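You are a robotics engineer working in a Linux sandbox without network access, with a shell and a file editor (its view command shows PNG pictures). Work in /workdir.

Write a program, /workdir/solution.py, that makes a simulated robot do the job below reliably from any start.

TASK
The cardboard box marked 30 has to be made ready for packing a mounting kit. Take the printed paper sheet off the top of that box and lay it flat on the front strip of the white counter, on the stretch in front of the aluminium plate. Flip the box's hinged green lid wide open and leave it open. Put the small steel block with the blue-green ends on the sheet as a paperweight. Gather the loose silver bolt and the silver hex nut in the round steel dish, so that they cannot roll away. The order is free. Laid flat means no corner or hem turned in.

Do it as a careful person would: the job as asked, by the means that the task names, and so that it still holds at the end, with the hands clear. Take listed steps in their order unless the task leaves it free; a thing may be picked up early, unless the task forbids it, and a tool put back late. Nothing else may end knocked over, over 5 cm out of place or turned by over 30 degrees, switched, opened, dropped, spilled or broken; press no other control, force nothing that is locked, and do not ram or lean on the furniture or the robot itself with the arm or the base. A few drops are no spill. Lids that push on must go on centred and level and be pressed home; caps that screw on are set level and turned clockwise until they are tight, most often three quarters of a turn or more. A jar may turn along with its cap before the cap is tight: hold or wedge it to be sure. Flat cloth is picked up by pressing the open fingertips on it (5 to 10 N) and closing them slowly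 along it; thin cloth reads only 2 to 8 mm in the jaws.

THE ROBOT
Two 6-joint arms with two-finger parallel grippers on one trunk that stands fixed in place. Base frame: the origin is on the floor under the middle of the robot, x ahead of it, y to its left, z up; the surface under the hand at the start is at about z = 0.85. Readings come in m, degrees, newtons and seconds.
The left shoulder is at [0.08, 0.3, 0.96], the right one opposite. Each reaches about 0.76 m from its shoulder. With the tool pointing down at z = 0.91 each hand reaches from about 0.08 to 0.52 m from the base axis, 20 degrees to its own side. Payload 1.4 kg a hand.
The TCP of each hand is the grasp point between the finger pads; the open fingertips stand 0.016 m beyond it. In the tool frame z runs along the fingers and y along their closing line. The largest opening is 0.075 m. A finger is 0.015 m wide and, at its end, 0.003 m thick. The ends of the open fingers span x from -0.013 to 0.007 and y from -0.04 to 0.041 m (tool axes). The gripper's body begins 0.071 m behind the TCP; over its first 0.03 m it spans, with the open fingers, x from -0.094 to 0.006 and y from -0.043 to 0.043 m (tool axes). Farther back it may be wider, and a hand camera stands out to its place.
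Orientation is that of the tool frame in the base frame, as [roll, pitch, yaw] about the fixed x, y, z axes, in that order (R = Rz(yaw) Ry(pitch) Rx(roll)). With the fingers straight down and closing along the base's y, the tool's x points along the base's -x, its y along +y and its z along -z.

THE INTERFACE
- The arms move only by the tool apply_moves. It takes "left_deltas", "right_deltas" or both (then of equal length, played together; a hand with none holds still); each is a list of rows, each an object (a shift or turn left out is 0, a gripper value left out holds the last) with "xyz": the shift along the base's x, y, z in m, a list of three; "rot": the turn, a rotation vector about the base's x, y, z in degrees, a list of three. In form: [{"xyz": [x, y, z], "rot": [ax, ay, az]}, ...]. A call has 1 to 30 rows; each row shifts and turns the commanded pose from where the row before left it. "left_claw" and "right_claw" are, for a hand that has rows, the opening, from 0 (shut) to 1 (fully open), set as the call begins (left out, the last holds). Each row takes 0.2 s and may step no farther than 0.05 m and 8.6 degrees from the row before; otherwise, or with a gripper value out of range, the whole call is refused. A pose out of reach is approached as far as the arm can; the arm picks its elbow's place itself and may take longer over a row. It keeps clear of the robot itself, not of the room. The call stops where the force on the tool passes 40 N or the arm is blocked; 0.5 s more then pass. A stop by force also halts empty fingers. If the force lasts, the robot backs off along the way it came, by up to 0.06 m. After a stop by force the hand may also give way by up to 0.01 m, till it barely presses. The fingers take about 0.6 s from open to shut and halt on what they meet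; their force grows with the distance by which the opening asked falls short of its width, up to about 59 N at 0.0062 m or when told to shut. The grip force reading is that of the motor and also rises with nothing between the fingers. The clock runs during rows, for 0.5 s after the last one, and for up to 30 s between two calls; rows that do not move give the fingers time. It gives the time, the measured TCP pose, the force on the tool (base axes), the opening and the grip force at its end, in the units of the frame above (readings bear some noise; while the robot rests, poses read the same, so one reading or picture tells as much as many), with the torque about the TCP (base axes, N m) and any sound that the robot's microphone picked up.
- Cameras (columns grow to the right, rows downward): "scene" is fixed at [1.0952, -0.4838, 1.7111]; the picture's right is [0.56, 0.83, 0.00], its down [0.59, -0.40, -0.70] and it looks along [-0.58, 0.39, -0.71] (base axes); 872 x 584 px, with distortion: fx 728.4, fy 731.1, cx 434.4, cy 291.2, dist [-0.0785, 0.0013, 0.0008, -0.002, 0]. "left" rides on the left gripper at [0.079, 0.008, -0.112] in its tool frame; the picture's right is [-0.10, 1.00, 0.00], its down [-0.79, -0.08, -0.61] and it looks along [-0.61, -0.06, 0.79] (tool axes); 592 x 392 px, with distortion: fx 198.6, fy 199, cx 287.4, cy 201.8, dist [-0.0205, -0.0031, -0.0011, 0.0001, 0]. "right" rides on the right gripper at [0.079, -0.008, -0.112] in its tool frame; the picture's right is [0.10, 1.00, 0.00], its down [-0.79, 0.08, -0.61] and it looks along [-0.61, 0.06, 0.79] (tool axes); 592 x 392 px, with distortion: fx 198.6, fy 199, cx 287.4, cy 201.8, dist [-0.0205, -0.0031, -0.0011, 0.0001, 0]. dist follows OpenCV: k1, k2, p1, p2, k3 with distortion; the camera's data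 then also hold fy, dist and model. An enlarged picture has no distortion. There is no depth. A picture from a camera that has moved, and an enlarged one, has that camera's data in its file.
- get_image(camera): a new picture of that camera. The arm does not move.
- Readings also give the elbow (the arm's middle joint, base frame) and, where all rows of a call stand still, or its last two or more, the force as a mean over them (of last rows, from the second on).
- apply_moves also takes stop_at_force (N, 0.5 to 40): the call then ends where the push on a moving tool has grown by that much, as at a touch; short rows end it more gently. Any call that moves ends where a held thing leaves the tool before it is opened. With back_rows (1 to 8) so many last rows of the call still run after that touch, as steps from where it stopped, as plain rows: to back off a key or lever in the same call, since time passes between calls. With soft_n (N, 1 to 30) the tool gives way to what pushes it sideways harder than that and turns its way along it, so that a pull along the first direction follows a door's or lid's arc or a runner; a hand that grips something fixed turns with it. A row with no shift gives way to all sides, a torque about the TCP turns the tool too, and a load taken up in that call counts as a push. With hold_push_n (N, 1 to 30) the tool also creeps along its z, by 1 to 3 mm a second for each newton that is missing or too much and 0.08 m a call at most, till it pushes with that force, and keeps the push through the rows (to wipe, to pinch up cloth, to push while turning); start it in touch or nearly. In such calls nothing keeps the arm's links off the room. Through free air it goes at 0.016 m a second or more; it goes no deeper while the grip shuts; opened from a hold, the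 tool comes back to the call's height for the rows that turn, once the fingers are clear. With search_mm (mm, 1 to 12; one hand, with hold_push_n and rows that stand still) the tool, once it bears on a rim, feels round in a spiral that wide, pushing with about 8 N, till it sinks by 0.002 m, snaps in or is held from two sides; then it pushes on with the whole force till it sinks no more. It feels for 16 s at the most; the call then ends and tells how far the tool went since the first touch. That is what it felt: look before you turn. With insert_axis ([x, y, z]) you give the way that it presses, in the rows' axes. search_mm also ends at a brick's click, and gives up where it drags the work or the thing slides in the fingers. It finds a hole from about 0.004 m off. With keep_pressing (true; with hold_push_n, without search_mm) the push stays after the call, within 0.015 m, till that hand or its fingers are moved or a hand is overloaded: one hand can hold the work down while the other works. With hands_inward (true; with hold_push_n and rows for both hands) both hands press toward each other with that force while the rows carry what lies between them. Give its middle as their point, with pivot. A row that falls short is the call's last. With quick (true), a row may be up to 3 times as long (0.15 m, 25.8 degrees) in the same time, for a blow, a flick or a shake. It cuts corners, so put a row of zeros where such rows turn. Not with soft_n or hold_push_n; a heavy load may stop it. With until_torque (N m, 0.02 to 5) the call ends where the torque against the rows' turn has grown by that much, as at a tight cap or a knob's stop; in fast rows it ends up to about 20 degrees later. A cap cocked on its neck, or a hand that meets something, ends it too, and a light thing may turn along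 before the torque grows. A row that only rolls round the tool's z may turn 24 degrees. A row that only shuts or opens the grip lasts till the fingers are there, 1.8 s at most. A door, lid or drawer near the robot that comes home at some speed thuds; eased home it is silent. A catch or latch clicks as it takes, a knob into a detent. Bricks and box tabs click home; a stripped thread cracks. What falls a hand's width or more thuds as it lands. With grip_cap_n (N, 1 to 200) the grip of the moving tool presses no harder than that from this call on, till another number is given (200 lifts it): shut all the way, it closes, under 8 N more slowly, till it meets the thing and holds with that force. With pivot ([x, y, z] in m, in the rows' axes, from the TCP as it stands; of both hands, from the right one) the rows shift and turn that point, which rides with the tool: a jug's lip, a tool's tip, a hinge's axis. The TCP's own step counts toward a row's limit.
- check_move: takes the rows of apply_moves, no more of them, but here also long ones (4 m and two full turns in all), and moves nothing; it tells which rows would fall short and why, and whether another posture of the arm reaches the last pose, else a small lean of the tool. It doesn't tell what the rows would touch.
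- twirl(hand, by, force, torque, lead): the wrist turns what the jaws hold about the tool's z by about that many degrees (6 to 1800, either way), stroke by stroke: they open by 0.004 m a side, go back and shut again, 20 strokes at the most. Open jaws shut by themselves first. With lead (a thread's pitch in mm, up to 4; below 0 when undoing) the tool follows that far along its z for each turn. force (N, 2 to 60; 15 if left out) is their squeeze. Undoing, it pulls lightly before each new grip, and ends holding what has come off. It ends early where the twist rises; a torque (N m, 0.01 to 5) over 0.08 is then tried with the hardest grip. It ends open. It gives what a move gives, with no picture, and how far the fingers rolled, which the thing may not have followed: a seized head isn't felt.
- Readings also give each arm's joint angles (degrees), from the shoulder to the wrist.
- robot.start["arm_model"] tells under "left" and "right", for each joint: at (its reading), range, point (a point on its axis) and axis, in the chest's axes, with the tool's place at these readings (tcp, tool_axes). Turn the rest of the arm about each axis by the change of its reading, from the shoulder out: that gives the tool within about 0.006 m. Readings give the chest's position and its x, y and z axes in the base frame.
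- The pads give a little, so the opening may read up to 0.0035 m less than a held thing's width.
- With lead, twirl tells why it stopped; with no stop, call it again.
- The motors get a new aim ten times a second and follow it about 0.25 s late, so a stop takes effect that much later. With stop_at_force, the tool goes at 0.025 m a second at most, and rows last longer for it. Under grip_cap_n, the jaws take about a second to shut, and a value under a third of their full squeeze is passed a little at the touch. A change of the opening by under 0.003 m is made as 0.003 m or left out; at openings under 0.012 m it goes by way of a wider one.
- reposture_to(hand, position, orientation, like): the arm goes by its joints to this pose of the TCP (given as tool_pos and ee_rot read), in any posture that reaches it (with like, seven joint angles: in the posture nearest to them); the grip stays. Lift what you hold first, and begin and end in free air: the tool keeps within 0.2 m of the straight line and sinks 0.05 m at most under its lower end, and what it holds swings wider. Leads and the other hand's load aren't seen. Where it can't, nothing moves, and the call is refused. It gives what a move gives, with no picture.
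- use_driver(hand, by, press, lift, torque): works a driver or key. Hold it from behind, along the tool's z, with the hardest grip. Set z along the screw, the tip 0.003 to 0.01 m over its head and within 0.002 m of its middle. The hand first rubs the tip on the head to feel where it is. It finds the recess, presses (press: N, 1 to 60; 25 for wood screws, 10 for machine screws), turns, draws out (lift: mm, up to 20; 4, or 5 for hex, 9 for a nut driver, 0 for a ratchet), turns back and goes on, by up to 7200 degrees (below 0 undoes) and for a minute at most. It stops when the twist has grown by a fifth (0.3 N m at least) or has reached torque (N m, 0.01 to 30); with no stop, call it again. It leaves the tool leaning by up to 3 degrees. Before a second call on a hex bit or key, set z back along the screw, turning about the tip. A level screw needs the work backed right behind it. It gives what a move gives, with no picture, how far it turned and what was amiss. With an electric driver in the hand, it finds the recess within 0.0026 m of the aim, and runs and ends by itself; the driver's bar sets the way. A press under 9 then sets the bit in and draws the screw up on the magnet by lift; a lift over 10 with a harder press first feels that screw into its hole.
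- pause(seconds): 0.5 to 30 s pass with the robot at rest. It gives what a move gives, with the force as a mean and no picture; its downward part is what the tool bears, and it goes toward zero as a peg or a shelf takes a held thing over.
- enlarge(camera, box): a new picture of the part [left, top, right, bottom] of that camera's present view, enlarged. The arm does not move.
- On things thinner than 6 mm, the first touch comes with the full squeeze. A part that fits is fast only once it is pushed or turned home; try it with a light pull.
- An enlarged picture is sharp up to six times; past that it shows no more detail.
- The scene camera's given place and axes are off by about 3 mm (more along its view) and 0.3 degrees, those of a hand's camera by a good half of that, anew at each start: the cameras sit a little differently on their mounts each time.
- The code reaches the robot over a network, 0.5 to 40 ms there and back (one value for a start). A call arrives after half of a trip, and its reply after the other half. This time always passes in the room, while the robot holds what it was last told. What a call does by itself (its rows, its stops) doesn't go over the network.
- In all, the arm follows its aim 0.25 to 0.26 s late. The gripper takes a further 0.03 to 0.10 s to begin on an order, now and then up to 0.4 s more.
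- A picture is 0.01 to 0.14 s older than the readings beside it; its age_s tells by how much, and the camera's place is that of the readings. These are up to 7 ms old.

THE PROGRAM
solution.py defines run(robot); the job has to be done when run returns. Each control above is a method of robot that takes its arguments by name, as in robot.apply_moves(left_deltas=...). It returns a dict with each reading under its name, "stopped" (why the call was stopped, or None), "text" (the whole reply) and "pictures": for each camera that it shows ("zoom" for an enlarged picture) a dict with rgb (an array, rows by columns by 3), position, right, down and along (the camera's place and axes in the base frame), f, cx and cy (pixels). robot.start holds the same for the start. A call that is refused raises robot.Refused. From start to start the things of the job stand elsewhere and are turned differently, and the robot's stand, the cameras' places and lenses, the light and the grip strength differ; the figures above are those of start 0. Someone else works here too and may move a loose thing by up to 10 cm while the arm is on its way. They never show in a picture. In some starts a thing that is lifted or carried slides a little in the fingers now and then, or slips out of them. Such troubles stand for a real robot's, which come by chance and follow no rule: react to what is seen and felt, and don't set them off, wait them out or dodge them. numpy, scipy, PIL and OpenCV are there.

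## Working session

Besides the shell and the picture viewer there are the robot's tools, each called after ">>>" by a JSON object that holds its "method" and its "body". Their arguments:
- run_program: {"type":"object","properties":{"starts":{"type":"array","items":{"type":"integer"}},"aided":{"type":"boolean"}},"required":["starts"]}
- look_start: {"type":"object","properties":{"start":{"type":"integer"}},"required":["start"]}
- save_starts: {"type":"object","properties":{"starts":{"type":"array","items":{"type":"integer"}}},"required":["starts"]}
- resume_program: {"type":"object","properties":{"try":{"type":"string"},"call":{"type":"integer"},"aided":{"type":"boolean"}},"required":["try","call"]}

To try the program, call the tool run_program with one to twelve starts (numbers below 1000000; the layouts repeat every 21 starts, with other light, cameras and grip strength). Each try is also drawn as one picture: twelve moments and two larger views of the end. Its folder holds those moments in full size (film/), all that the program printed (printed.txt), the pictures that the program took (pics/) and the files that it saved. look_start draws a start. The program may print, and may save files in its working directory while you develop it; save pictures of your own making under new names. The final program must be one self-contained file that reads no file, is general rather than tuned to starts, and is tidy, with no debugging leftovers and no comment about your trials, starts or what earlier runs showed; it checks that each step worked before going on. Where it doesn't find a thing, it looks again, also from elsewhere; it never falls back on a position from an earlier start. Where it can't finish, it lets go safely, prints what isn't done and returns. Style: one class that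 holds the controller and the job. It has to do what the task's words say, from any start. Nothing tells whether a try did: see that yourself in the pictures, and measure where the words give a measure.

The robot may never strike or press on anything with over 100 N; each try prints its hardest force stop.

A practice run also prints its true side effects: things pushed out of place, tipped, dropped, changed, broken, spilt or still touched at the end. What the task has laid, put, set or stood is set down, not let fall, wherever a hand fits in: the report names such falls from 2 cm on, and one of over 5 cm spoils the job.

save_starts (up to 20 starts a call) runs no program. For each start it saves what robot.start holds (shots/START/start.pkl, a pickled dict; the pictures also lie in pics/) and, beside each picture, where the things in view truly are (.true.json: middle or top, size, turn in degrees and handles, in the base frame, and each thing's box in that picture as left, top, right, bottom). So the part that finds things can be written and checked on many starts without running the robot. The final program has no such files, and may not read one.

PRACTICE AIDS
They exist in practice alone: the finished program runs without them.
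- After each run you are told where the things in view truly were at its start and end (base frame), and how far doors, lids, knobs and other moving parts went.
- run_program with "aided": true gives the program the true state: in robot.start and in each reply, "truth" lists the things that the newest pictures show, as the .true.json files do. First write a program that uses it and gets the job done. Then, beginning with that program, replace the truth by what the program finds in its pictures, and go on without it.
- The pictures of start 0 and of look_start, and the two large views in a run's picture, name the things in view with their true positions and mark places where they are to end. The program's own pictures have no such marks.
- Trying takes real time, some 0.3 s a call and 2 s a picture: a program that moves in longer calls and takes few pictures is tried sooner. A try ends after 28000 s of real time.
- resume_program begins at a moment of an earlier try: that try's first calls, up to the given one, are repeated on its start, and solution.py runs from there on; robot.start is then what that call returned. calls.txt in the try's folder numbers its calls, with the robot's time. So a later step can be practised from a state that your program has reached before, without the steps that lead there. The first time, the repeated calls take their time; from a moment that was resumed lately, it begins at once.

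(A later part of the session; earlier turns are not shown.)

>>> {"method": "run_program", "body": {"starts": [42,45,46,47,48,49,50,51,52,53], "aided": true}}

```text
start 42: the program ran to its end; ended at 367 s after 317 calls; force stops 0; side effects: none; picture: runs/039_start42/film.png
truly, at the start (base frame, m): printed paper sheet middle [0.645, 0.045, 0.918], its own corners [[0.591, 0.128, 0.918], [0.592, -0.037, 0.92], [0.699, -0.037, 0.918], [0.698, 0.128, 0.919]], 100% lying open; counter front strip top [0.405, 0.07, 0.85], turned -90.0 degrees; white cardboard box lid middle [0.641, 0.045, 0.916], turned to -0.0 degrees (shut 0.0, open 165.0); small sample block middle [0.428, 0.288, 0.859], turned -81.0 degrees; bolt middle [0.521, -0.231, 0.859], turned 53.0 degrees; parts dish top [0.351, -0.146, 0.864], turned -12.0 degrees; nut middle [0.509, 0.024, 0.854], turned 159.0 degrees; steel parts dish middle [0.351, -0.146, 0.871], turned -12.0 degrees; dark laptop ctrl key middle [0.668, 0.31, 0.868], slid to -0.0 (shut 0.0, open 0.002); dark laptop alt key middle [0.668, 0.327, 0.868], slid to -0.0 (shut 0.0, open 0.002); dark laptop left key middle [0.669, 0.292, 0.868], slid to -0.0 (shut 0.0, open 0.002); dark laptop up key middle [0.67, 0.274, 0.868], slid to -0.0 (shut 0.0, open 0.002); dark laptop down key middle [0.67, 0.256, 0.868], slid to -0.0 (shut 0.0, open 0.002); dark laptop right key middle [0.671, 0.238, 0.868], slid to -0.0 (shut 0.0, open 0.002); dark laptop space key middle [0.665, 0.388, 0.868], slid to -0.0 (shut 0.0, open 0.002); dark laptop slash key middle [0.687, 0.306, 0.868], slid to -0.0 (shut 0.0, open 0.002)
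truly, at the end (base frame, m): printed paper sheet middle [0.423, 0.037, 0.85], its own corners [[0.37, 0.12, 0.85], [0.369, -0.045, 0.852], [0.476, -0.046, 0.85], [0.477, 0.119, 0.851]], 100% lying open; counter front strip top [0.405, 0.07, 0.85], turned -90.0 degrees; white cardboard box lid middle [0.766, 0.046, 0.935], turned to 165.0 degrees (shut 0.0, open 165.0); small sample block middle [0.416, 0.036, 0.86], turned -113.0 degrees; bolt middle [0.367, -0.157, 0.873], turned 72.0 degrees; parts dish top [0.351, -0.146, 0.864], turned -12.0 degrees; nut middle [0.34, -0.152, 0.868], turned 149.0 degrees; steel parts dish middle [0.351, -0.146, 0.871], turned -12.0 degrees; grey laptop network plug middle [0.595, -0.527, 0.862], turned 1.0 degrees; demo flyer middle [0.385, -0.73, 0.85], its own corners [[0.3, -0.827, 0.85], [0.448, -0.842, 0.85], [0.47, -0.633, 0.85], [0.322, -0.618, 0.85]], 100% lying open; dark laptop space key middle [0.665, 0.388, 0.868], slid to -0.0 (shut 0.0, open 0.002); dark laptop alt key middle [0.668, 0.327, 0.868], slid to -0.0 (shut 0.0, open 0.002); suction tool middle [0.67, -0.192, 1.026], turned 87.0 degrees; dark laptop ctrl key middle [0.668, 0.31, 0.868], slid to -0.0 (shut 0.0, open 0.002); dark laptop alt key middle [0.663, 0.448, 0.868], slid to -0.0 (shut 0.0, open 0.002); grey laptop ctrl key middle [0.622, -0.562, 0.873], slid to -0.0 (shut 0.0, open 0.002)
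truly, parts that move: white cardboard box lid turns from 0 (shut) to 165 (open) degrees: -0 at the start, -0 to 165 on the way, 165 at the end; dark laptop ctrl key slides from 0 (shut) to 2 (open) mm: -0 at the start, -0 to -0 on the way, -0 at the end; dark laptop alt key slides from 0 (shut) to 2 (open) mm: -0 at the start, -0 to -0 on the way, -0 at the end; dark laptop left key slides from 0 (shut) to 2 (open) mm: -0 at the start, -0 to -0 on the way, -0 at the end; dark laptop up key slides from 0 (shut) to 2 (open) mm: -0 at the start, -0 to -0 on the way, -0 at the end; dark laptop down key slides from 0 (shut) to 2 (open) mm: -0 at the start, -0 to -0 on the way, -0 at the end; dark laptop right key slides from 0 (shut) to 2 (open) mm: -0 at the start, -0 to -0 on the way, -0 at the end; dark laptop space key slides from 0 (shut) to 2 (open) mm: -0 at the start, -0 to -0 on the way, -0 at the end
#53 Starting a step afresh: the nut is not where it was.
#74 Starting a step afresh: no hand can take the nut to its place.
#94 Starting a step afresh: no hand can take the nut to its place.
#113 Starting a step afresh: no hand can take the nut to its place.
#132 STEP nut False t=128 real=345
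#317 The job is done.

start 45: the program ran to its end; ended at 405 s after 303 calls; force stops 0; side effects: none; picture: runs/039_start45/film.png
truly, at the start (base frame, m): printed paper sheet middle [0.645, 0.045, 0.918], its own corners [[0.591, 0.128, 0.918], [0.592, -0.037, 0.92], [0.699, -0.037, 0.918], [0.698, 0.128, 0.919]], 100% lying open; counter front strip top [0.405, 0.07, 0.85], turned -90.0 degrees; white cardboard box lid middle [0.641, 0.045, 0.916], turned to -0.0 degrees (shut 0.0, open 165.0); small sample block middle [0.378, 0.216, 0.859], turned -42.0 degrees; bolt middle [0.521, -0.194, 0.859], turned 98.0 degrees; parts dish top [0.355, -0.207, 0.864], turned -71.0 degrees; nut middle [0.536, 0.037, 0.854], turned 74.0 degrees; steel parts dish middle [0.355, -0.207, 0.871], turned -71.0 degrees; grey laptop network plug middle [0.595, -0.527, 0.862], turned 1.0 degrees; suction tool middle [0.67, -0.192, 1.026], turned 87.0 degrees; dark laptop ctrl key middle [0.668, 0.31, 0.868], slid to -0.0 (shut 0.0, open 0.002); dark laptop left key middle [0.669, 0.292, 0.868], slid to -0.0 (shut 0.0, open 0.002); dark laptop alt key middle [0.668, 0.327, 0.868], slid to -0.0 (shut 0.0, open 0.002); dark laptop up key middle [0.67, 0.274, 0.868], slid to -0.0 (shut 0.0, open 0.002); dark laptop down key middle [0.67, 0.256, 0.868], slid to -0.0 (shut 0.0, open 0.002); dark laptop right key middle [0.671, 0.238, 0.868], slid to -0.0 (shut 0.0, open 0.002)
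truly, at the end (base frame, m): printed paper sheet middle [0.422, 0.016, 0.85], its own corners [[0.365, 0.095, 0.85], [0.373, -0.069, 0.852], [0.48, -0.064, 0.85], [0.472, 0.101, 0.851]], 100% lying open; counter front strip top [0.405, 0.07, 0.85], turned -90.0 degrees; white cardboard box lid middle [0.77, 0.047, 0.935], turned to 165.0 degrees (shut 0.0, open 165.0); small sample block middle [0.417, 0.003, 0.86], turned -59.0 degrees; bolt middle [0.367, -0.2, 0.87], turned 123.0 degrees; parts dish top [0.355, -0.207, 0.864], turned -71.0 degrees; nut middle [0.348, -0.217, 0.868], turned 98.0 degrees; steel parts dish middle [0.355, -0.207, 0.871], turned -71.0 degrees; grey laptop network plug middle [0.595, -0.527, 0.862], turned 1.0 degrees; demo flyer middle [0.385, -0.73, 0.85], its own corners [[0.3, -0.827, 0.85], [0.448, -0.842, 0.85], [0.47, -0.633, 0.85], [0.322, -0.618, 0.85]], 100% lying open; grey laptop ctrl key middle [0.622, -0.562, 0.873], slid to -0.0 (shut 0.0, open 0.002); dark laptop space key middle [0.665, 0.388, 0.868], slid to -0.0 (shut 0.0, open 0.002); dark laptop alt key middle [0.668, 0.327, 0.868], slid to -0.0 (shut 0.0, open 0.002); dark laptop ctrl key middle [0.668, 0.31, 0.868], slid to -0.0 (shut 0.0, open 0.002); dark laptop alt key middle [0.663, 0.448, 0.868], slid to -0.0 (shut 0.0, open 0.002); suction tool middle [0.67, -0.192, 1.026], turned 87.0 degrees
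truly, parts that move: white cardboard box lid turns from 0 (shut) to 165 (open) degrees: -0 at the start, -0 to 165 on the way, 165 at the end; dark laptop ctrl key slides from 0 (shut) to 2 (open) mm: -0 at the start, -0 to -0 on the way, -0 at the end; dark laptop left key slides from 0 (shut) to 2 (open) mm: -0 at the start, -0 to -0 on the way, -0 at the end; dark laptop alt key slides from 0 (shut) to 2 (open) mm: -0 at the start, -0 to -0 on the way, -0 at the end; dark laptop up key slides from 0 (shut) to 2 (open) mm: -0 at the start, -0 to -0 on the way, -0 at the end; dark laptop down key slides from 0 (shut) to 2 (open) mm: -0 at the start, -0 to -0 on the way, -0 at the end; dark laptop right key slides from 0 (shut) to 2 (open) mm: -0 at the start, -0 to -0 on the way, -0 at the end; grey laptop ctrl key slides from 0 (shut) to 2 (open) mm: -0 at the start, -0 to -0 on the way, -0 at the end
#32 Starting a step afresh: the right hand was stopped (stopped in row 7 (right hand): the held thing left the tool; the commanded pose is now the measured one).
#153 Starting a step afresh: the sheet is not where it was.
#228 Starting a step afresh: the left hand was stopped (stopped in row 5 (left hand): the held thing left the tool; the commanded pose is now the measured one).
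#250 Starting a step afresh: the left hand was stopped (stopped in row 5 (left hand): the held thing left the tool; the commanded pose is now the measured one).
#261 Starting a step afresh: the block has been moved.
#303 The job is done.

start 46: the program ran to its end; ended at 364 s after 255 calls; force stops 0; side effects: none; picture: runs/039_start46/film.png
truly, at the start (base frame, m): printed paper sheet middle [0.695, 0.145, 0.918], its own corners [[0.641, 0.228, 0.918], [0.642, 0.063, 0.92], [0.749, 0.063, 0.918], [0.748, 0.228, 0.919]], 100% lying open; counter front strip top [0.455, 0.17, 0.85], turned -90.0 degrees; white cardboard box lid middle [0.691, 0.145, 0.916], turned to -0.0 degrees (shut 0.0, open 165.0); small sample block middle [0.56, 0.416, 0.859], turned -39.0 degrees; bolt middle [0.582, -0.058, 0.859], turned 21.0 degrees; parts dish top [0.411, -0.057, 0.864], turned -135.0 degrees; nut middle [0.437, 0.114, 0.854], turned -60.0 degrees; steel parts dish middle [0.411, -0.057, 0.871], turned -135.0 degrees; grey laptop network plug middle [0.645, -0.427, 0.862], turned 1.0 degrees; grey laptop ctrl key middle [0.672, -0.462, 0.873], slid to -0.0 (shut 0.0, open 0.002); dark laptop right key middle [0.721, 0.338, 0.868], slid to -0.0 (shut 0.0, open 0.002); grey laptop fn key middle [0.672, -0.482, 0.873], slid to -0.0 (shut 0.0, open 0.002); dark laptop down key middle [0.72, 0.356, 0.868], slid to -0.0 (shut 0.0, open 0.002); demo flyer middle [0.435, -0.63, 0.85], its own corners [[0.35, -0.727, 0.85], [0.498, -0.742, 0.85], [0.52, -0.533, 0.85], [0.372, -0.518, 0.85]], 100% lying open; dark laptop up key middle [0.72, 0.374, 0.868], slid to -0.0 (shut 0.0, open 0.002); white cardboard box middle [0.696, 0.145, 0.886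], turned -90.0 degrees
truly, at the end (base frame, m): printed paper sheet middle [0.476, 0.127, 0.851], its own corners [[0.419, 0.207, 0.852], [0.426, 0.042, 0.853], [0.533, 0.047, 0.85], [0.526, 0.211, 0.851]], 100% lying open; counter front strip top [0.455, 0.17, 0.85], turned -90.0 degrees; white cardboard box lid middle [0.823, 0.15, 0.935], turned to 165.0 degrees (shut 0.0, open 165.0); small sample block middle [0.487, 0.125, 0.86], turned -72.0 degrees; bolt middle [0.582, -0.058, 0.859], turned 21.0 degrees; parts dish top [0.411, -0.057, 0.864], turned -135.0 degrees; nut middle [0.41, -0.066, 0.868], turned -80.0 degrees; steel parts dish middle [0.411, -0.057, 0.871], turned -135.0 degrees; suction tool middle [0.72, -0.092, 1.026], turned 87.0 degrees; large guide block middle [0.711, 0.143, 0.876], turned -85.0 degrees; white cardboard box middle [0.711, 0.143, 0.886], turned -87.0 degrees; touch probe tool middle [0.795, -0.098, 1.032], turned 87.0 degrees; brass round connector middle [0.849, 0.055, 0.863], turned 1.0 degrees; silver round connector middle [0.868, 0.054, 0.863], turned -5.0 degrees; grey laptop network plug middle [0.645, -0.427, 0.862], turned 1.0 degrees; grey laptop ctrl key middle [0.672, -0.462, 0.873], slid to -0.0 (shut 0.0, open 0.002)
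truly, parts that move: white cardboard box lid turns from 0 (shut) to 165 (open) degrees: -0 at the start, -0 to 165 on the way, 165 at the end; grey laptop ctrl key slides from 0 (shut) to 2 (open) mm: -0 at the start, -0 to -0 on the way, -0 at the end; dark laptop right key slides from 0 (shut) to 2 (open) mm: -0 at the start, -0 to -0 on the way, -0 at the end; grey laptop fn key slides from 0 (shut) to 2 (open) mm: -0 at the start, -0 to -0 on the way, -0 at the end; dark laptop down key slides from 0 (shut) to 2 (open) mm: -0 at the start, -0 to -0 on the way, -0 at the end; dark laptop up key slides from 0 (shut) to 2 (open) mm: -0 at the start, -0 to -0 on the way, -0 at the end; grey laptop shift key slides from 0 (shut) to 2 (open) mm: -0 at the start, -0 to -0 on the way, -0 at the end; grey laptop menu key slides from 0 (shut) to 2 (open) mm: -0 at the start, -0 to -0 on the way, -0 at the end
#19 Starting a step afresh: the bolt has been moved.
#27 Starting a step afresh: the bolt has been moved.
#37 Starting a step afresh: the bolt has been moved.
#45 Starting a step afresh: the bolt has been moved.
#50 STEP bolt False t=87 real=187
#74 Starting a step afresh: the nut is not between the fingers.
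#245 Starting a step afresh: the bolt has been moved.
#255 Starting a step afresh: the bolt has been moved.
dev abort

start 47: the program ran to its end; ended at 307 s after 248 calls; force stops 0; side effects: none; picture: runs/039_start47/film.png
truly, at the start (base frame, m): printed paper sheet middle [0.695, 0.195, 0.918], its own corners [[0.641, 0.278, 0.918], [0.642, 0.113, 0.92], [0.749, 0.113, 0.918], [0.748, 0.278, 0.919]], 100% lying open; counter front strip top [0.455, 0.22, 0.85], turned -90.0 degrees; white cardboard box lid middle [0.691, 0.195, 0.916], turned to -0.0 degrees (shut 0.0, open 165.0); small sample block middle [0.386, 0.466, 0.859], turned -134.0 degrees; bolt middle [0.551, -0.058, 0.859], turned -2.0 degrees; parts dish top [0.409, -0.15, 0.864], turned -153.0 degrees; nut middle [0.416, 0.101, 0.854], turned 49.0 degrees; steel parts dish middle [0.409, -0.15, 0.871], turned -153.0 degrees; grey laptop network plug middle [0.645, -0.377, 0.862], turned 1.0 degrees; demo flyer middle [0.435, -0.58, 0.85], its own corners [[0.35, -0.677, 0.85], [0.498, -0.692, 0.85], [0.52, -0.483, 0.85], [0.372, -0.468, 0.85]], 100% lying open; grey laptop ctrl key middle [0.672, -0.412, 0.873], slid to -0.0 (shut 0.0, open 0.002); grey laptop fn key middle [0.672, -0.432, 0.873], slid to -0.0 (shut 0.0, open 0.002); white cardboard box middle [0.696, 0.195, 0.886], turned -90.0 degrees; grey laptop menu key middle [0.673, -0.45, 0.873], slid to -0.0 (shut 0.0, open 0.002); right top drawer middle [0.539, -0.52, 0.708], slid to 0.0 (shut 0.0, open 0.42); grey laptop shift key middle [0.69, -0.421, 0.873], slid to -0.0 (shut 0.0, open 0.002)
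truly, at the end (base frame, m): printed paper sheet middle [0.479, 0.164, 0.85], its own corners [[0.424, 0.246, 0.85], [0.427, 0.081, 0.852], [0.534, 0.083, 0.85], [0.531, 0.248, 0.851]], 100% lying open; counter front strip top [0.455, 0.22, 0.85], turned -90.0 degrees; white cardboard box lid middle [0.822, 0.194, 0.934], turned to 165.0 degrees (shut 0.0, open 165.0); small sample block middle [0.483, 0.159, 0.86], turned -153.0 degrees; bolt middle [0.406, -0.171, 0.873], turned -9.0 degrees; parts dish top [0.409, -0.15, 0.864], turned -153.0 degrees; nut middle [0.41, -0.128, 0.868], turned 24.0 degrees; steel parts dish middle [0.409, -0.15, 0.871], turned -153.0 degrees; demo flyer middle [0.435, -0.58, 0.85], its own corners [[0.35, -0.677, 0.85], [0.498, -0.692, 0.85], [0.52, -0.483, 0.85], [0.372, -0.468, 0.85]], 100% lying open; grey laptop network plug middle [0.645, -0.377, 0.862], turned 1.0 degrees; grey laptop ctrl key middle [0.672, -0.412, 0.873], slid to -0.0 (shut 0.0, open 0.002); grey laptop fn key middle [0.672, -0.432, 0.873], slid to -0.0 (shut 0.0, open 0.002); grey laptop menu key middle [0.673, -0.45, 0.873], slid to -0.0 (shut 0.0, open 0.002); grey laptop alt key middle [0.673, -0.468, 0.873], slid to -0.0 (shut 0.0, open 0.002); right top drawer middle [0.539, -0.52, 0.708], slid to 0.0 (shut 0.0, open 0.42)
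truly, parts that move: white cardboard box lid turns from 0 (shut) to 165 (open) degrees: -0 at the start, -0 to 165 on the way, 165 at the end; grey laptop ctrl key slides from 0 (shut) to 2 (open) mm: -0 at the start, -0 to -0 on the way, -0 at the end; grey laptop fn key slides from 0 (shut) to 2 (open) mm: -0 at the start, -0 to -0 on the way, -0 at the end; grey laptop menu key slides from 0 (shut) to 2 (open) mm: -0 at the start, -0 to -0 on the way, -0 at the end; right top drawer slides from 0 (shut) to 420 (open) mm: 0 at the start, 0 to 0 on the way, 0 at the end; grey laptop shift key slides from 0 (shut) to 2 (open) mm: -0 at the start, -0 to -0 on the way, -0 at the end; grey laptop alt key slides from 0 (shut) to 2 (open) mm: -0 at the start, -0 to -0 on the way, -0 at the end; grey laptop Z key slides from 0 (shut) to 2 (open) mm: -0 at the start, -0 to -0 on the way, -0 at the end
#201 Starting a step afresh: the block is not where it was.
#248 The job is done.

start 48: the program ran to its end; ended at 483 s after 282 calls; force stops 0; side effects: none; picture: runs/039_start48/film.png
truly, at the start (base frame, m): printed paper sheet middle [0.645, 0.045, 0.918], its own corners [[0.591, 0.128, 0.918], [0.592, -0.037, 0.92], [0.699, -0.037, 0.918], [0.698, 0.128, 0.919]], 100% lying open; counter front strip top [0.405, 0.07, 0.85], turned -90.0 degrees; white cardboard box lid middle [0.641, 0.045, 0.916], turned to -0.0 degrees (shut 0.0, open 165.0); small sample block middle [0.467, 0.219, 0.859], turned -86.0 degrees; bolt middle [0.513, -0.278, 0.859], turned -9.0 degrees; parts dish top [0.337, -0.105, 0.864], turned 166.0 degrees; nut middle [0.539, -0.147, 0.854], turned 93.0 degrees; steel parts dish middle [0.337, -0.105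, 0.871], turned 166.0 degrees; dark laptop ctrl key middle [0.668, 0.31, 0.868], slid to -0.0 (shut 0.0, open 0.002); dark laptop alt key middle [0.668, 0.327, 0.868], slid to -0.0 (shut 0.0, open 0.002); dark laptop left key middle [0.669, 0.292, 0.868], slid to -0.0 (shut 0.0, open 0.002); dark laptop up key middle [0.67, 0.274, 0.868], slid to -0.0 (shut 0.0, open 0.002); dark laptop down key middle [0.67, 0.256, 0.868], slid to -0.0 (shut 0.0, open 0.002); dark laptop right key middle [0.671, 0.238, 0.868], slid to -0.0 (shut 0.0, open 0.002); dark laptop space key middle [0.665, 0.388, 0.868], slid to -0.0 (shut 0.0, open 0.002); dark laptop slash key middle [0.687, 0.306, 0.868], slid to -0.0 (shut 0.0, open 0.002)
truly, at the end (base frame, m): printed paper sheet middle [0.645, 0.045, 0.918], its own corners [[0.591, 0.128, 0.918], [0.592, -0.037, 0.92], [0.699, -0.037, 0.918], [0.698, 0.128, 0.919]], 100% lying open; counter front strip top [0.405, 0.07, 0.85], turned -90.0 degrees; white cardboard box lid middle [0.641, 0.045, 0.916], turned to -0.0 degrees (shut 0.0, open 165.0); small sample block middle [0.467, 0.219, 0.859], turned -86.0 degrees; bolt middle [0.513, -0.278, 0.859], turned -9.0 degrees; parts dish top [0.337, -0.105, 0.864], turned 166.0 degrees; nut middle [0.539, -0.147, 0.854], turned 93.0 degrees; steel parts dish middle [0.337, -0.105, 0.871], turned 166.0 degrees; grey laptop network plug middle [0.595, -0.527, 0.862], turned 1.0 degrees; dark laptop space key middle [0.665, 0.388, 0.868], slid to -0.0 (shut 0.0, open 0.002); dark laptop alt key middle [0.668, 0.327, 0.868], slid to -0.0 (shut 0.0, open 0.002); demo flyer middle [0.385, -0.73, 0.85], its own corners [[0.3, -0.827, 0.85], [0.448, -0.842, 0.85], [0.47, -0.633, 0.85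], [0.322, -0.618, 0.85]], 100% lying open; dark laptop ctrl key middle [0.668, 0.31, 0.868], slid to -0.0 (shut 0.0, open 0.002); dark laptop left key middle [0.669, 0.292, 0.868], slid to -0.0 (shut 0.0, open 0.002); dark laptop alt key middle [0.663, 0.448, 0.868], slid to -0.0 (shut 0.0, open 0.002); suction tool middle [0.67, -0.192, 1.026], turned 87.0 degrees
truly, parts that move: white cardboard box lid turns from 0 (shut) to 165 (open) degrees: -0 at the start, -0 to -0 on the way, -0 at the end; dark laptop ctrl key slides from 0 (shut) to 2 (open) mm: -0 at the start, -0 to -0 on the way, -0 at the end; dark laptop alt key slides from 0 (shut) to 2 (open) mm: -0 at the start, -0 to -0 on the way, -0 at the end; dark laptop left key slides from 0 (shut) to 2 (open) mm: -0 at the start, -0 to -0 on the way, -0 at the end; dark laptop up key slides from 0 (shut) to 2 (open) mm: -0 at the start, -0 to -0 on the way, -0 at the end; dark laptop down key slides from 0 (shut) to 2 (open) mm: -0 at the start, -0 to -0 on the way, -0 at the end; dark laptop right key slides from 0 (shut) to 2 (open) mm: -0 at the start, -0 to -0 on the way, -0 at the end; dark laptop space key slides from 0 (shut) to 2 (open) mm: -0 at the start, -0 to -0 on the way, -0 at the end
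#45 Starting a step afresh: the box is nowhere to be seen.
#85 Starting a step afresh: the box is nowhere to be seen.
#124 Starting a step afresh: the box is nowhere to be seen.
#164 Starting a step afresh: the box is nowhere to be seen.
#203 Starting a step afresh: the box is nowhere to be seen.
#203 STEP bolt False t=347 real=752
#243 Starting a step afresh: the box is nowhere to be seen.
#282 Starting a step afresh: the box is nowhere to be seen.
dev abort

start 49: the program ran to its end; ended at 291 s after 230 calls; force stops 0; side effects: none; picture: runs/039_start49/film.png
truly, at the start (base frame, m): printed paper sheet middle [0.645, 0.045, 0.918], its own corners [[0.591, 0.128, 0.918], [0.592, -0.037, 0.92], [0.699, -0.037, 0.918], [0.698, 0.128, 0.919]], 100% lying open; counter front strip top [0.405, 0.07, 0.85], turned -90.0 degrees; white cardboard box lid middle [0.641, 0.045, 0.916], turned to -0.0 degrees (shut 0.0, open 165.0); small sample block middle [0.402, 0.396, 0.859], turned -55.0 degrees; bolt middle [0.507, -0.149, 0.859], turned -157.0 degrees; parts dish top [0.352, -0.192, 0.864], turned -112.0 degrees; nut middle [0.531, -0.082, 0.854], turned -131.0 degrees; steel parts dish middle [0.352, -0.192, 0.871], turned -112.0 degrees; suction tool middle [0.67, -0.192, 1.026], turned 87.0 degrees; grey laptop network plug middle [0.595, -0.527, 0.862], turned 1.0 degrees; dark laptop ctrl key middle [0.668, 0.31, 0.868], slid to -0.0 (shut 0.0, open 0.002); dark laptop alt key middle [0.668, 0.327, 0.868], slid to -0.0 (shut 0.0, open 0.002); dark laptop left key middle [0.669, 0.292, 0.868], slid to -0.0 (shut 0.0, open 0.002); dark laptop up key middle [0.67, 0.274, 0.868], slid to -0.0 (shut 0.0, open 0.002); dark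 laptop down key middle [0.67, 0.256, 0.868], slid to -0.0 (shut 0.0, open 0.002); dark laptop right key middle [0.671, 0.238, 0.868], slid to -0.0 (shut 0.0, open 0.002)
truly, at the end (base frame, m): printed paper sheet middle [0.431, 0.006, 0.85], its own corners [[0.376, 0.087, 0.85], [0.38, -0.078, 0.852], [0.487, -0.075, 0.85], [0.483, 0.09, 0.851]], 100% lying open; counter front strip top [0.405, 0.07, 0.85], turned -90.0 degrees; white cardboard box lid middle [0.772, 0.045, 0.935], turned to 165.0 degrees (shut 0.0, open 165.0); small sample block middle [0.433, -0.009, 0.86], turned -82.0 degrees; bolt middle [0.365, -0.207, 0.873], turned -157.0 degrees; parts dish top [0.352, -0.192, 0.864], turned -112.0 degrees; nut middle [0.343, -0.182, 0.868], turned -148.0 degrees; steel parts dish middle [0.352, -0.192, 0.871], turned -112.0 degrees; grey laptop network plug middle [0.595, -0.527, 0.862], turned 1.0 degrees; dark laptop space key middle [0.665, 0.388, 0.868], slid to -0.0 (shut 0.0, open 0.002); dark laptop alt key middle [0.668, 0.327, 0.868], slid to -0.0 (shut 0.0, open 0.002); suction tool middle [0.67, -0.192, 1.026], turned 87.0 degrees; demo flyer middle [0.385, -0.73, 0.85], its own corners [[0.3, -0.827, 0.85], [0.448, -0.842, 0.85], [0.47, -0.633, 0.85], [0.322, -0.618, 0.85]], 100% lying open; dark laptop ctrl key middle [0.668, 0.31, 0.868], slid to -0.0 (shut 0.0, open 0.002); dark laptop alt key middle [0.663, 0.448, 0.868], slid to -0.0 (shut 0.0, open 0.002); dark laptop left key middle [0.669, 0.292, 0.868], slid to -0.0 (shut 0.0, open 0.002)
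truly, parts that move: white cardboard box lid turns from 0 (shut) to 165 (open) degrees: -0 at the start, -0 to 165 on the way, 165 at the end; dark laptop ctrl key slides from 0 (shut) to 2 (open) mm: -0 at the start, -0 to -0 on the way, -0 at the end; dark laptop alt key slides from 0 (shut) to 2 (open) mm: -0 at the start, -0 to -0 on the way, -0 at the end; dark laptop left key slides from 0 (shut) to 2 (open) mm: -0 at the start, -0 to -0 on the way, -0 at the end; dark laptop up key slides from 0 (shut) to 2 (open) mm: -0 at the start, -0 to -0 on the way, -0 at the end; dark laptop down key slides from 0 (shut) to 2 (open) mm: -0 at the start, -0 to -0 on the way, -0 at the end; dark laptop right key slides from 0 (shut) to 2 (open) mm: -0 at the start, -0 to -0 on the way, -0 at the end; grey laptop ctrl key slides from 0 (shut) to 2 (open) mm: -0 at the start, -0 to -0 on the way, -0 at the end
#230 The job is done.

start 50: the program ran to its end; ended at 289 s after 233 calls; force stops 0; side effects: none; picture: runs/039_start50/film.png
truly, at the start (base frame, m): printed paper sheet middle [0.695, -0.105, 0.918], its own corners [[0.641, -0.022, 0.918], [0.642, -0.187, 0.92], [0.749, -0.187, 0.918], [0.748, -0.022, 0.919]], 100% lying open; counter front strip top [0.455, -0.08, 0.85], turned -90.0 degrees; white cardboard box lid middle [0.691, -0.105, 0.916], turned to -0.0 degrees (shut 0.0, open 165.0); small sample block middle [0.52, 0.132, 0.859], turned -116.0 degrees; bolt middle [0.585, -0.433, 0.859], turned 29.0 degrees; parts dish top [0.42, -0.46, 0.864], turned 45.0 degrees; nut middle [0.494, -0.178, 0.854], turned -44.0 degrees; steel parts dish middle [0.42, -0.46, 0.871], turned 45.0 degrees; dark laptop menu key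 middle [0.712, 0.316, 0.868], slid to -0.0 (shut 0.0, open 0.002); dark laptop alt key middle [0.713, 0.298, 0.868], slid to -0.0 (shut 0.0, open 0.002); dark laptop fn key middle [0.712, 0.334, 0.868], slid to -0.0 (shut 0.0, open 0.002); dark laptop ctrl key middle [0.711, 0.354, 0.868], slid to -0.0 (shut 0.0, open 0.002); dark laptop network plug middle [0.705, 0.394, 0.86], turned 2.0 degrees; dark laptop space key middle [0.715, 0.238, 0.868], slid to -0.0 (shut 0.0, open 0.002); dark laptop Z key middle [0.731, 0.317, 0.868], slid to -0.0 (shut 0.0, open 0.002); dark laptop X key middle [0.732, 0.299, 0.868], slid to -0.0 (shut 0.0, open 0.002)
truly, at the end (base frame, m): printed paper sheet middle [0.476, -0.139, 0.85], its own corners [[0.41, -0.066, 0.85], [0.436, -0.229, 0.852], [0.542, -0.213, 0.85], [0.516, -0.05, 0.851]], 100% lying open; counter front strip top [0.455, -0.08, 0.85], turned -90.0 degrees; white cardboard box lid middle [0.822, -0.105, 0.936], turned to 163.8 degrees (shut 0.0, open 165.0); small sample block middle [0.488, -0.15, 0.86], turned -143.0 degrees; bolt middle [0.427, -0.481, 0.873], turned 19.0 degrees; parts dish top [0.42, -0.46, 0.864], turned 45.0 degrees; nut middle [0.416, -0.449, 0.868], turned -67.0 degrees; steel parts dish middle [0.42, -0.46, 0.871], turned 45.0 degrees
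truly, parts that move: white cardboard box lid turns from 0 (shut) to 165 (open) degrees: -0 at the start, -0 to 163.8 on the way, 163.8 at the end; dark laptop menu key slides from 0 (shut) to 2 (open) mm: -0 at the start, -0 to -0 on the way, -0 at the end; dark laptop alt key slides from 0 (shut) to 2 (open) mm: -0 at the start, -0 to -0 on the way, -0 at the end; dark laptop fn key slides from 0 (shut) to 2 (open) mm: -0 at the start, -0 to -0 on the way, -0 at the end; dark laptop ctrl key slides from 0 (shut) to 2 (open) mm: -0 at the start, -0 to -0 on the way, -0 at the end; dark laptop space key slides from 0 (shut) to 2 (open) mm: -0 at the start, -0 to -0 on the way, -0 at the end; dark laptop Z key slides from 0 (shut) to 2 (open) mm: -0 at the start, -0 to -0 on the way, -0 at the end; dark laptop X key slides from 0 (shut) to 2 (open) mm: -0 at the start, -0 to -0 on the way, -0 at the end
#233 The job is done.

start 51: the program ran to its end; ended at 309 s after 243 calls; force stops 0; side effects: none; picture: runs/039_start51/film.png
truly, at the start (base frame, m): printed paper sheet middle [0.695, -0.105, 0.918], its own corners [[0.641, -0.022, 0.918], [0.642, -0.187, 0.92], [0.749, -0.187, 0.918], [0.748, -0.022, 0.919]], 100% lying open; counter front strip top [0.455, -0.08, 0.85], turned -90.0 degrees; white cardboard box lid middle [0.691, -0.105, 0.916], turned to -0.0 degrees (shut 0.0, open 165.0); small sample block middle [0.376, 0.193, 0.859], turned -26.0 degrees; bolt middle [0.472, -0.295, 0.859], turned -50.0 degrees; parts dish top [0.463, -0.477, 0.864], turned -113.0 degrees; nut middle [0.513, -0.231, 0.854], turned -127.0 degrees; steel parts dish middle [0.463, -0.477, 0.871], turned -113.0 degrees; dark laptop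 menu key middle [0.712, 0.316, 0.868], slid to -0.0 (shut 0.0, open 0.002); dark laptop alt key middle [0.713, 0.298, 0.868], slid to -0.0 (shut 0.0, open 0.002); dark laptop fn key middle [0.712, 0.334, 0.868], slid to -0.0 (shut 0.0, open 0.002); dark laptop ctrl key middle [0.711, 0.354, 0.868], slid to -0.0 (shut 0.0, open 0.002); dark laptop space key middle [0.715, 0.238, 0.868], slid to -0.0 (shut 0.0, open 0.002); dark laptop Z key middle [0.731, 0.317, 0.868], slid to -0.0 (shut 0.0, open 0.002); dark laptop X key middle [0.732, 0.299, 0.868], slid to -0.0 (shut 0.0, open 0.002); dark laptop shift key middle [0.73, 0.346, 0.868], slid to -0.0 (shut 0.0, open 0.002)
truly, at the end (base frame, m): printed paper sheet middle [0.471, -0.141, 0.85], its own corners [[0.42, -0.057, 0.85], [0.416, -0.222, 0.852], [0.523, -0.225, 0.85], [0.527, -0.06, 0.851]], 100% lying open; counter front strip top [0.455, -0.08, 0.85], turned -90.0 degrees; white cardboard box lid middle [0.818, -0.105, 0.935], turned to 165.0 degrees (shut 0.0, open 165.0); small sample block middle [0.479, -0.143, 0.86], turned -57.0 degrees; bolt middle [0.448, -0.48, 0.873], turned -74.0 degrees; parts dish top [0.463, -0.477, 0.864], turned -113.0 degrees; nut middle [0.48, -0.468, 0.868], turned -175.0 degrees; steel parts dish middle [0.463, -0.477, 0.871], turned -113.0 degrees
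truly, parts that move: white cardboard box lid turns from 0 (shut) to 165 (open) degrees: -0 at the start, -0 to 165 on the way, 165 at the end; dark laptop menu key slides from 0 (shut) to 2 (open) mm: -0 at the start, -0 to -0 on the way, -0 at the end; dark laptop alt key slides from 0 (shut) to 2 (open) mm: -0 at the start, -0 to -0 on the way, -0 at the end; dark laptop fn key slides from 0 (shut) to 2 (open) mm: -0 at the start, -0 to -0 on the way, -0 at the end; dark laptop ctrl key slides from 0 (shut) to 2 (open) mm: -0 at the start, -0 to -0 on the way, -0 at the end; dark laptop space key slides from 0 (shut) to 2 (open) mm: -0 at the start, -0 to -0 on the way, -0 at the end; dark laptop Z key slides from 0 (shut) to 2 (open) mm: -0 at the start, -0 to -0 on the way, -0 at the end; dark laptop X key slides from 0 (shut) to 2 (open) mm: -0 at the start, -0 to -0 on the way, -0 at the end
#243 The job is done.

start 52: the program ran to its end; ended at 287 s after 224 calls; force stops 0; side effects: none; picture: runs/039_start52/film.png
truly, at the start (base frame, m): printed paper sheet middle [0.695, 0.145, 0.918], its own corners [[0.641, 0.228, 0.918], [0.642, 0.063, 0.92], [0.749, 0.063, 0.918], [0.748, 0.228, 0.919]], 100% lying open; counter front strip top [0.455, 0.17, 0.85], turned -90.0 degrees; white cardboard box lid middle [0.691, 0.145, 0.916], turned to -0.0 degrees (shut 0.0, open 165.0); small sample block middle [0.531, 0.505, 0.859], turned -89.0 degrees; bolt middle [0.59, -0.051, 0.859], turned -47.0 degrees; parts dish top [0.407, -0.05, 0.864], turned -70.0 degrees; nut middle [0.497, 0.126, 0.854], turned -106.0 degrees; steel parts dish middle [0.407, -0.05, 0.871], turned -70.0 degrees; grey laptop network plug middle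 [0.645, -0.427, 0.862], turned 1.0 degrees; grey laptop ctrl key middle [0.672, -0.462, 0.873], slid to -0.0 (shut 0.0, open 0.002); dark laptop right key middle [0.721, 0.338, 0.868], slid to -0.0 (shut 0.0, open 0.002); dark laptop down key middle [0.72, 0.356, 0.868], slid to -0.0 (shut 0.0, open 0.002); grey laptop fn key middle [0.672, -0.482, 0.873], slid to -0.0 (shut 0.0, open 0.002); dark laptop up key middle [0.72, 0.374, 0.868], slid to -0.0 (shut 0.0, open 0.002); white cardboard box middle [0.696, 0.145, 0.886], turned -90.0 degrees; demo flyer middle [0.435, -0.63, 0.85], its own corners [[0.35, -0.727, 0.85], [0.498, -0.742, 0.85], [0.52, -0.533, 0.85], [0.372, -0.518, 0.85]], 100% lying open
truly, at the end (base frame, m): printed paper sheet middle [0.479, 0.122, 0.85], its own corners [[0.43, 0.207, 0.85], [0.422, 0.042, 0.852], [0.529, 0.036, 0.85], [0.537, 0.201, 0.851]], 100% lying open; counter front strip top [0.455, 0.17, 0.85], turned -90.0 degrees; white cardboard box lid middle [0.821, 0.147, 0.935], turned to 165.0 degrees (shut 0.0, open 165.0); small sample block middle [0.478, 0.122, 0.86], turned -136.0 degrees; bolt middle [0.432, -0.036, 0.873], turned -38.0 degrees; parts dish top [0.407, -0.05, 0.864], turned -70.0 degrees; nut middle [0.386, -0.053, 0.868], turned -132.0 degrees; demo flyer middle [0.435, -0.63, 0.85], its own corners [[0.35, -0.727, 0.85], [0.498, -0.742, 0.85], [0.52, -0.533, 0.85], [0.372, -0.518, 0.85]], 100% lying open; steel parts dish middle [0.407, -0.05, 0.871], turned -70.0 degrees; grey laptop network plug middle [0.645, -0.427, 0.862], turned 1.0 degrees; grey laptop ctrl key middle [0.672, -0.462, 0.873], slid to -0.0 (shut 0.0, open 0.002); grey laptop fn key middle [0.672, -0.482, 0.873], slid to -0.0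 (shut 0.0, open 0.002)
truly, parts that move: white cardboard box lid turns from 0 (shut) to 165 (open) degrees: -0 at the start, -0 to 165 on the way, 165 at the end; grey laptop ctrl key slides from 0 (shut) to 2 (open) mm: -0 at the start, -0 to -0 on the way, -0 at the end; dark laptop right key slides from 0 (shut) to 2 (open) mm: -0 at the start, -0 to -0 on the way, -0 at the end; dark laptop down key slides from 0 (shut) to 2 (open) mm: -0 at the start, -0 to -0 on the way, -0 at the end; grey laptop fn key slides from 0 (shut) to 2 (open) mm: -0 at the start, -0 to -0 on the way, -0 at the end; dark laptop up key slides from 0 (shut) to 2 (open) mm: -0 at the start, -0 to -0 on the way, -0 at the end; grey laptop shift key slides from 0 (shut) to 2 (open) mm: -0 at the start, -0 to -0 on the way, -0 at the end; grey laptop menu key slides from 0 (shut) to 2 (open) mm: -0 at the start, -0 to -0 on the way, -0 at the end
#224 The job is done.

start 53: the program ran to its end; ended at 326 s after 264 calls; force stops 0; side effects: none; picture: runs/039_start53/film.png
truly, at the start (base frame, m): printed paper sheet middle [0.695, 0.145, 0.918], its own corners [[0.641, 0.228, 0.918], [0.642, 0.063, 0.92], [0.749, 0.063, 0.918], [0.748, 0.228, 0.919]], 100% lying open; counter front strip top [0.455, 0.17, 0.85], turned -90.0 degrees; white cardboard box lid middle [0.691, 0.145, 0.916], turned to -0.0 degrees (shut 0.0, open 165.0); small sample block middle [0.481, 0.452, 0.859], turned 160.0 degrees; bolt middle [0.502, -0.062, 0.859], turned 106.0 degrees; parts dish top [0.445, -0.226, 0.864], turned -109.0 degrees; nut middle [0.431, 0.033, 0.854], turned -128.0 degrees; steel parts dish middle [0.445, -0.226, 0.871], turned -109.0 degrees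; dark laptop right key middle [0.721, 0.338, 0.868], slid to -0.0 (shut 0.0, open 0.002); dark laptop down key middle [0.72, 0.356, 0.868], slid to -0.0 (shut 0.0, open 0.002); dark laptop up key middle [0.72, 0.374, 0.868], slid to -0.0 (shut 0.0, open 0.002); dark laptop left key middle [0.719, 0.392, 0.868], slid to -0.0 (shut 0.0, open 0.002); white cardboard box middle [0.696, 0.145, 0.886], turned -90.0 degrees; dark laptop ctrl key middle [0.718, 0.41, 0.868], slid to -0.0 (shut 0.0, open 0.002); dark laptop end key middle [0.74, 0.339, 0.868], slid to -0.0 (shut 0.0, open 0.002); dark laptop alt key middle [0.718, 0.427, 0.868], slid to -0.0 (shut 0.0, open 0.002)
truly, at the end (base frame, m): printed paper sheet middle [0.475, 0.112, 0.85], its own corners [[0.419, 0.192, 0.85], [0.425, 0.027, 0.852], [0.532, 0.031, 0.85], [0.525, 0.196, 0.851]], 100% lying open; counter front strip top [0.455, 0.17, 0.85], turned -90.0 degrees; white cardboard box lid middle [0.821, 0.149, 0.935], turned to 165.0 degrees (shut 0.0, open 165.0); small sample block middle [0.476, 0.118, 0.86], turned 158.0 degrees; bolt middle [0.463, -0.225, 0.873], turned 87.0 degrees; parts dish top [0.445, -0.226, 0.864], turned -109.0 degrees; nut middle [0.432, -0.231, 0.868], turned -168.0 degrees; steel parts dish middle [0.445, -0.226, 0.871], turned -109.0 degrees; demo flyer middle [0.435, -0.63, 0.85], its own corners [[0.35, -0.727, 0.85], [0.498, -0.742, 0.85], [0.52, -0.533, 0.85], [0.372, -0.518, 0.85]], 100% lying open; grey laptop network plug middle [0.645, -0.427, 0.862], turned 1.0 degrees; grey laptop ctrl key middle [0.672, -0.462, 0.873], slid to -0.0 (shut 0.0, open 0.002); grey laptop fn key middle [0.672, -0.482, 0.873], slid to -0.0 (shut 0.0, open 0.002)
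truly, parts that move: white cardboard box lid turns from 0 (shut) to 165 (open) degrees: -0 at the start, -0 to 165 on the way, 165 at the end; dark laptop right key slides from 0 (shut) to 2 (open) mm: -0 at the start, -0 to -0 on the way, -0 at the end; dark laptop down key slides from 0 (shut) to 2 (open) mm: -0 at the start, -0 to -0 on the way, -0 at the end; dark laptop up key slides from 0 (shut) to 2 (open) mm: -0 at the start, -0 to -0 on the way, -0 at the end; dark laptop left key slides from 0 (shut) to 2 (open) mm: -0 at the start, -0 to -0 on the way, -0 at the end; dark laptop ctrl key slides from 0 (shut) to 2 (open) mm: -0 at the start, -0 to -0 on the way, -0 at the end; dark laptop end key slides from 0 (shut) to 2 (open) mm: -0 at the start, -0 to -0 on the way, -0 at the end; dark laptop alt key slides from 0 (shut) to 2 (open) mm: -0 at the start, -0 to -0 on the way, -0 at the end
#212 Starting a step afresh: the left hand was stopped (stopped in row 7 (left hand): the held thing left the tool; the commanded pose is now the measured one).
#264 The job is done.
```

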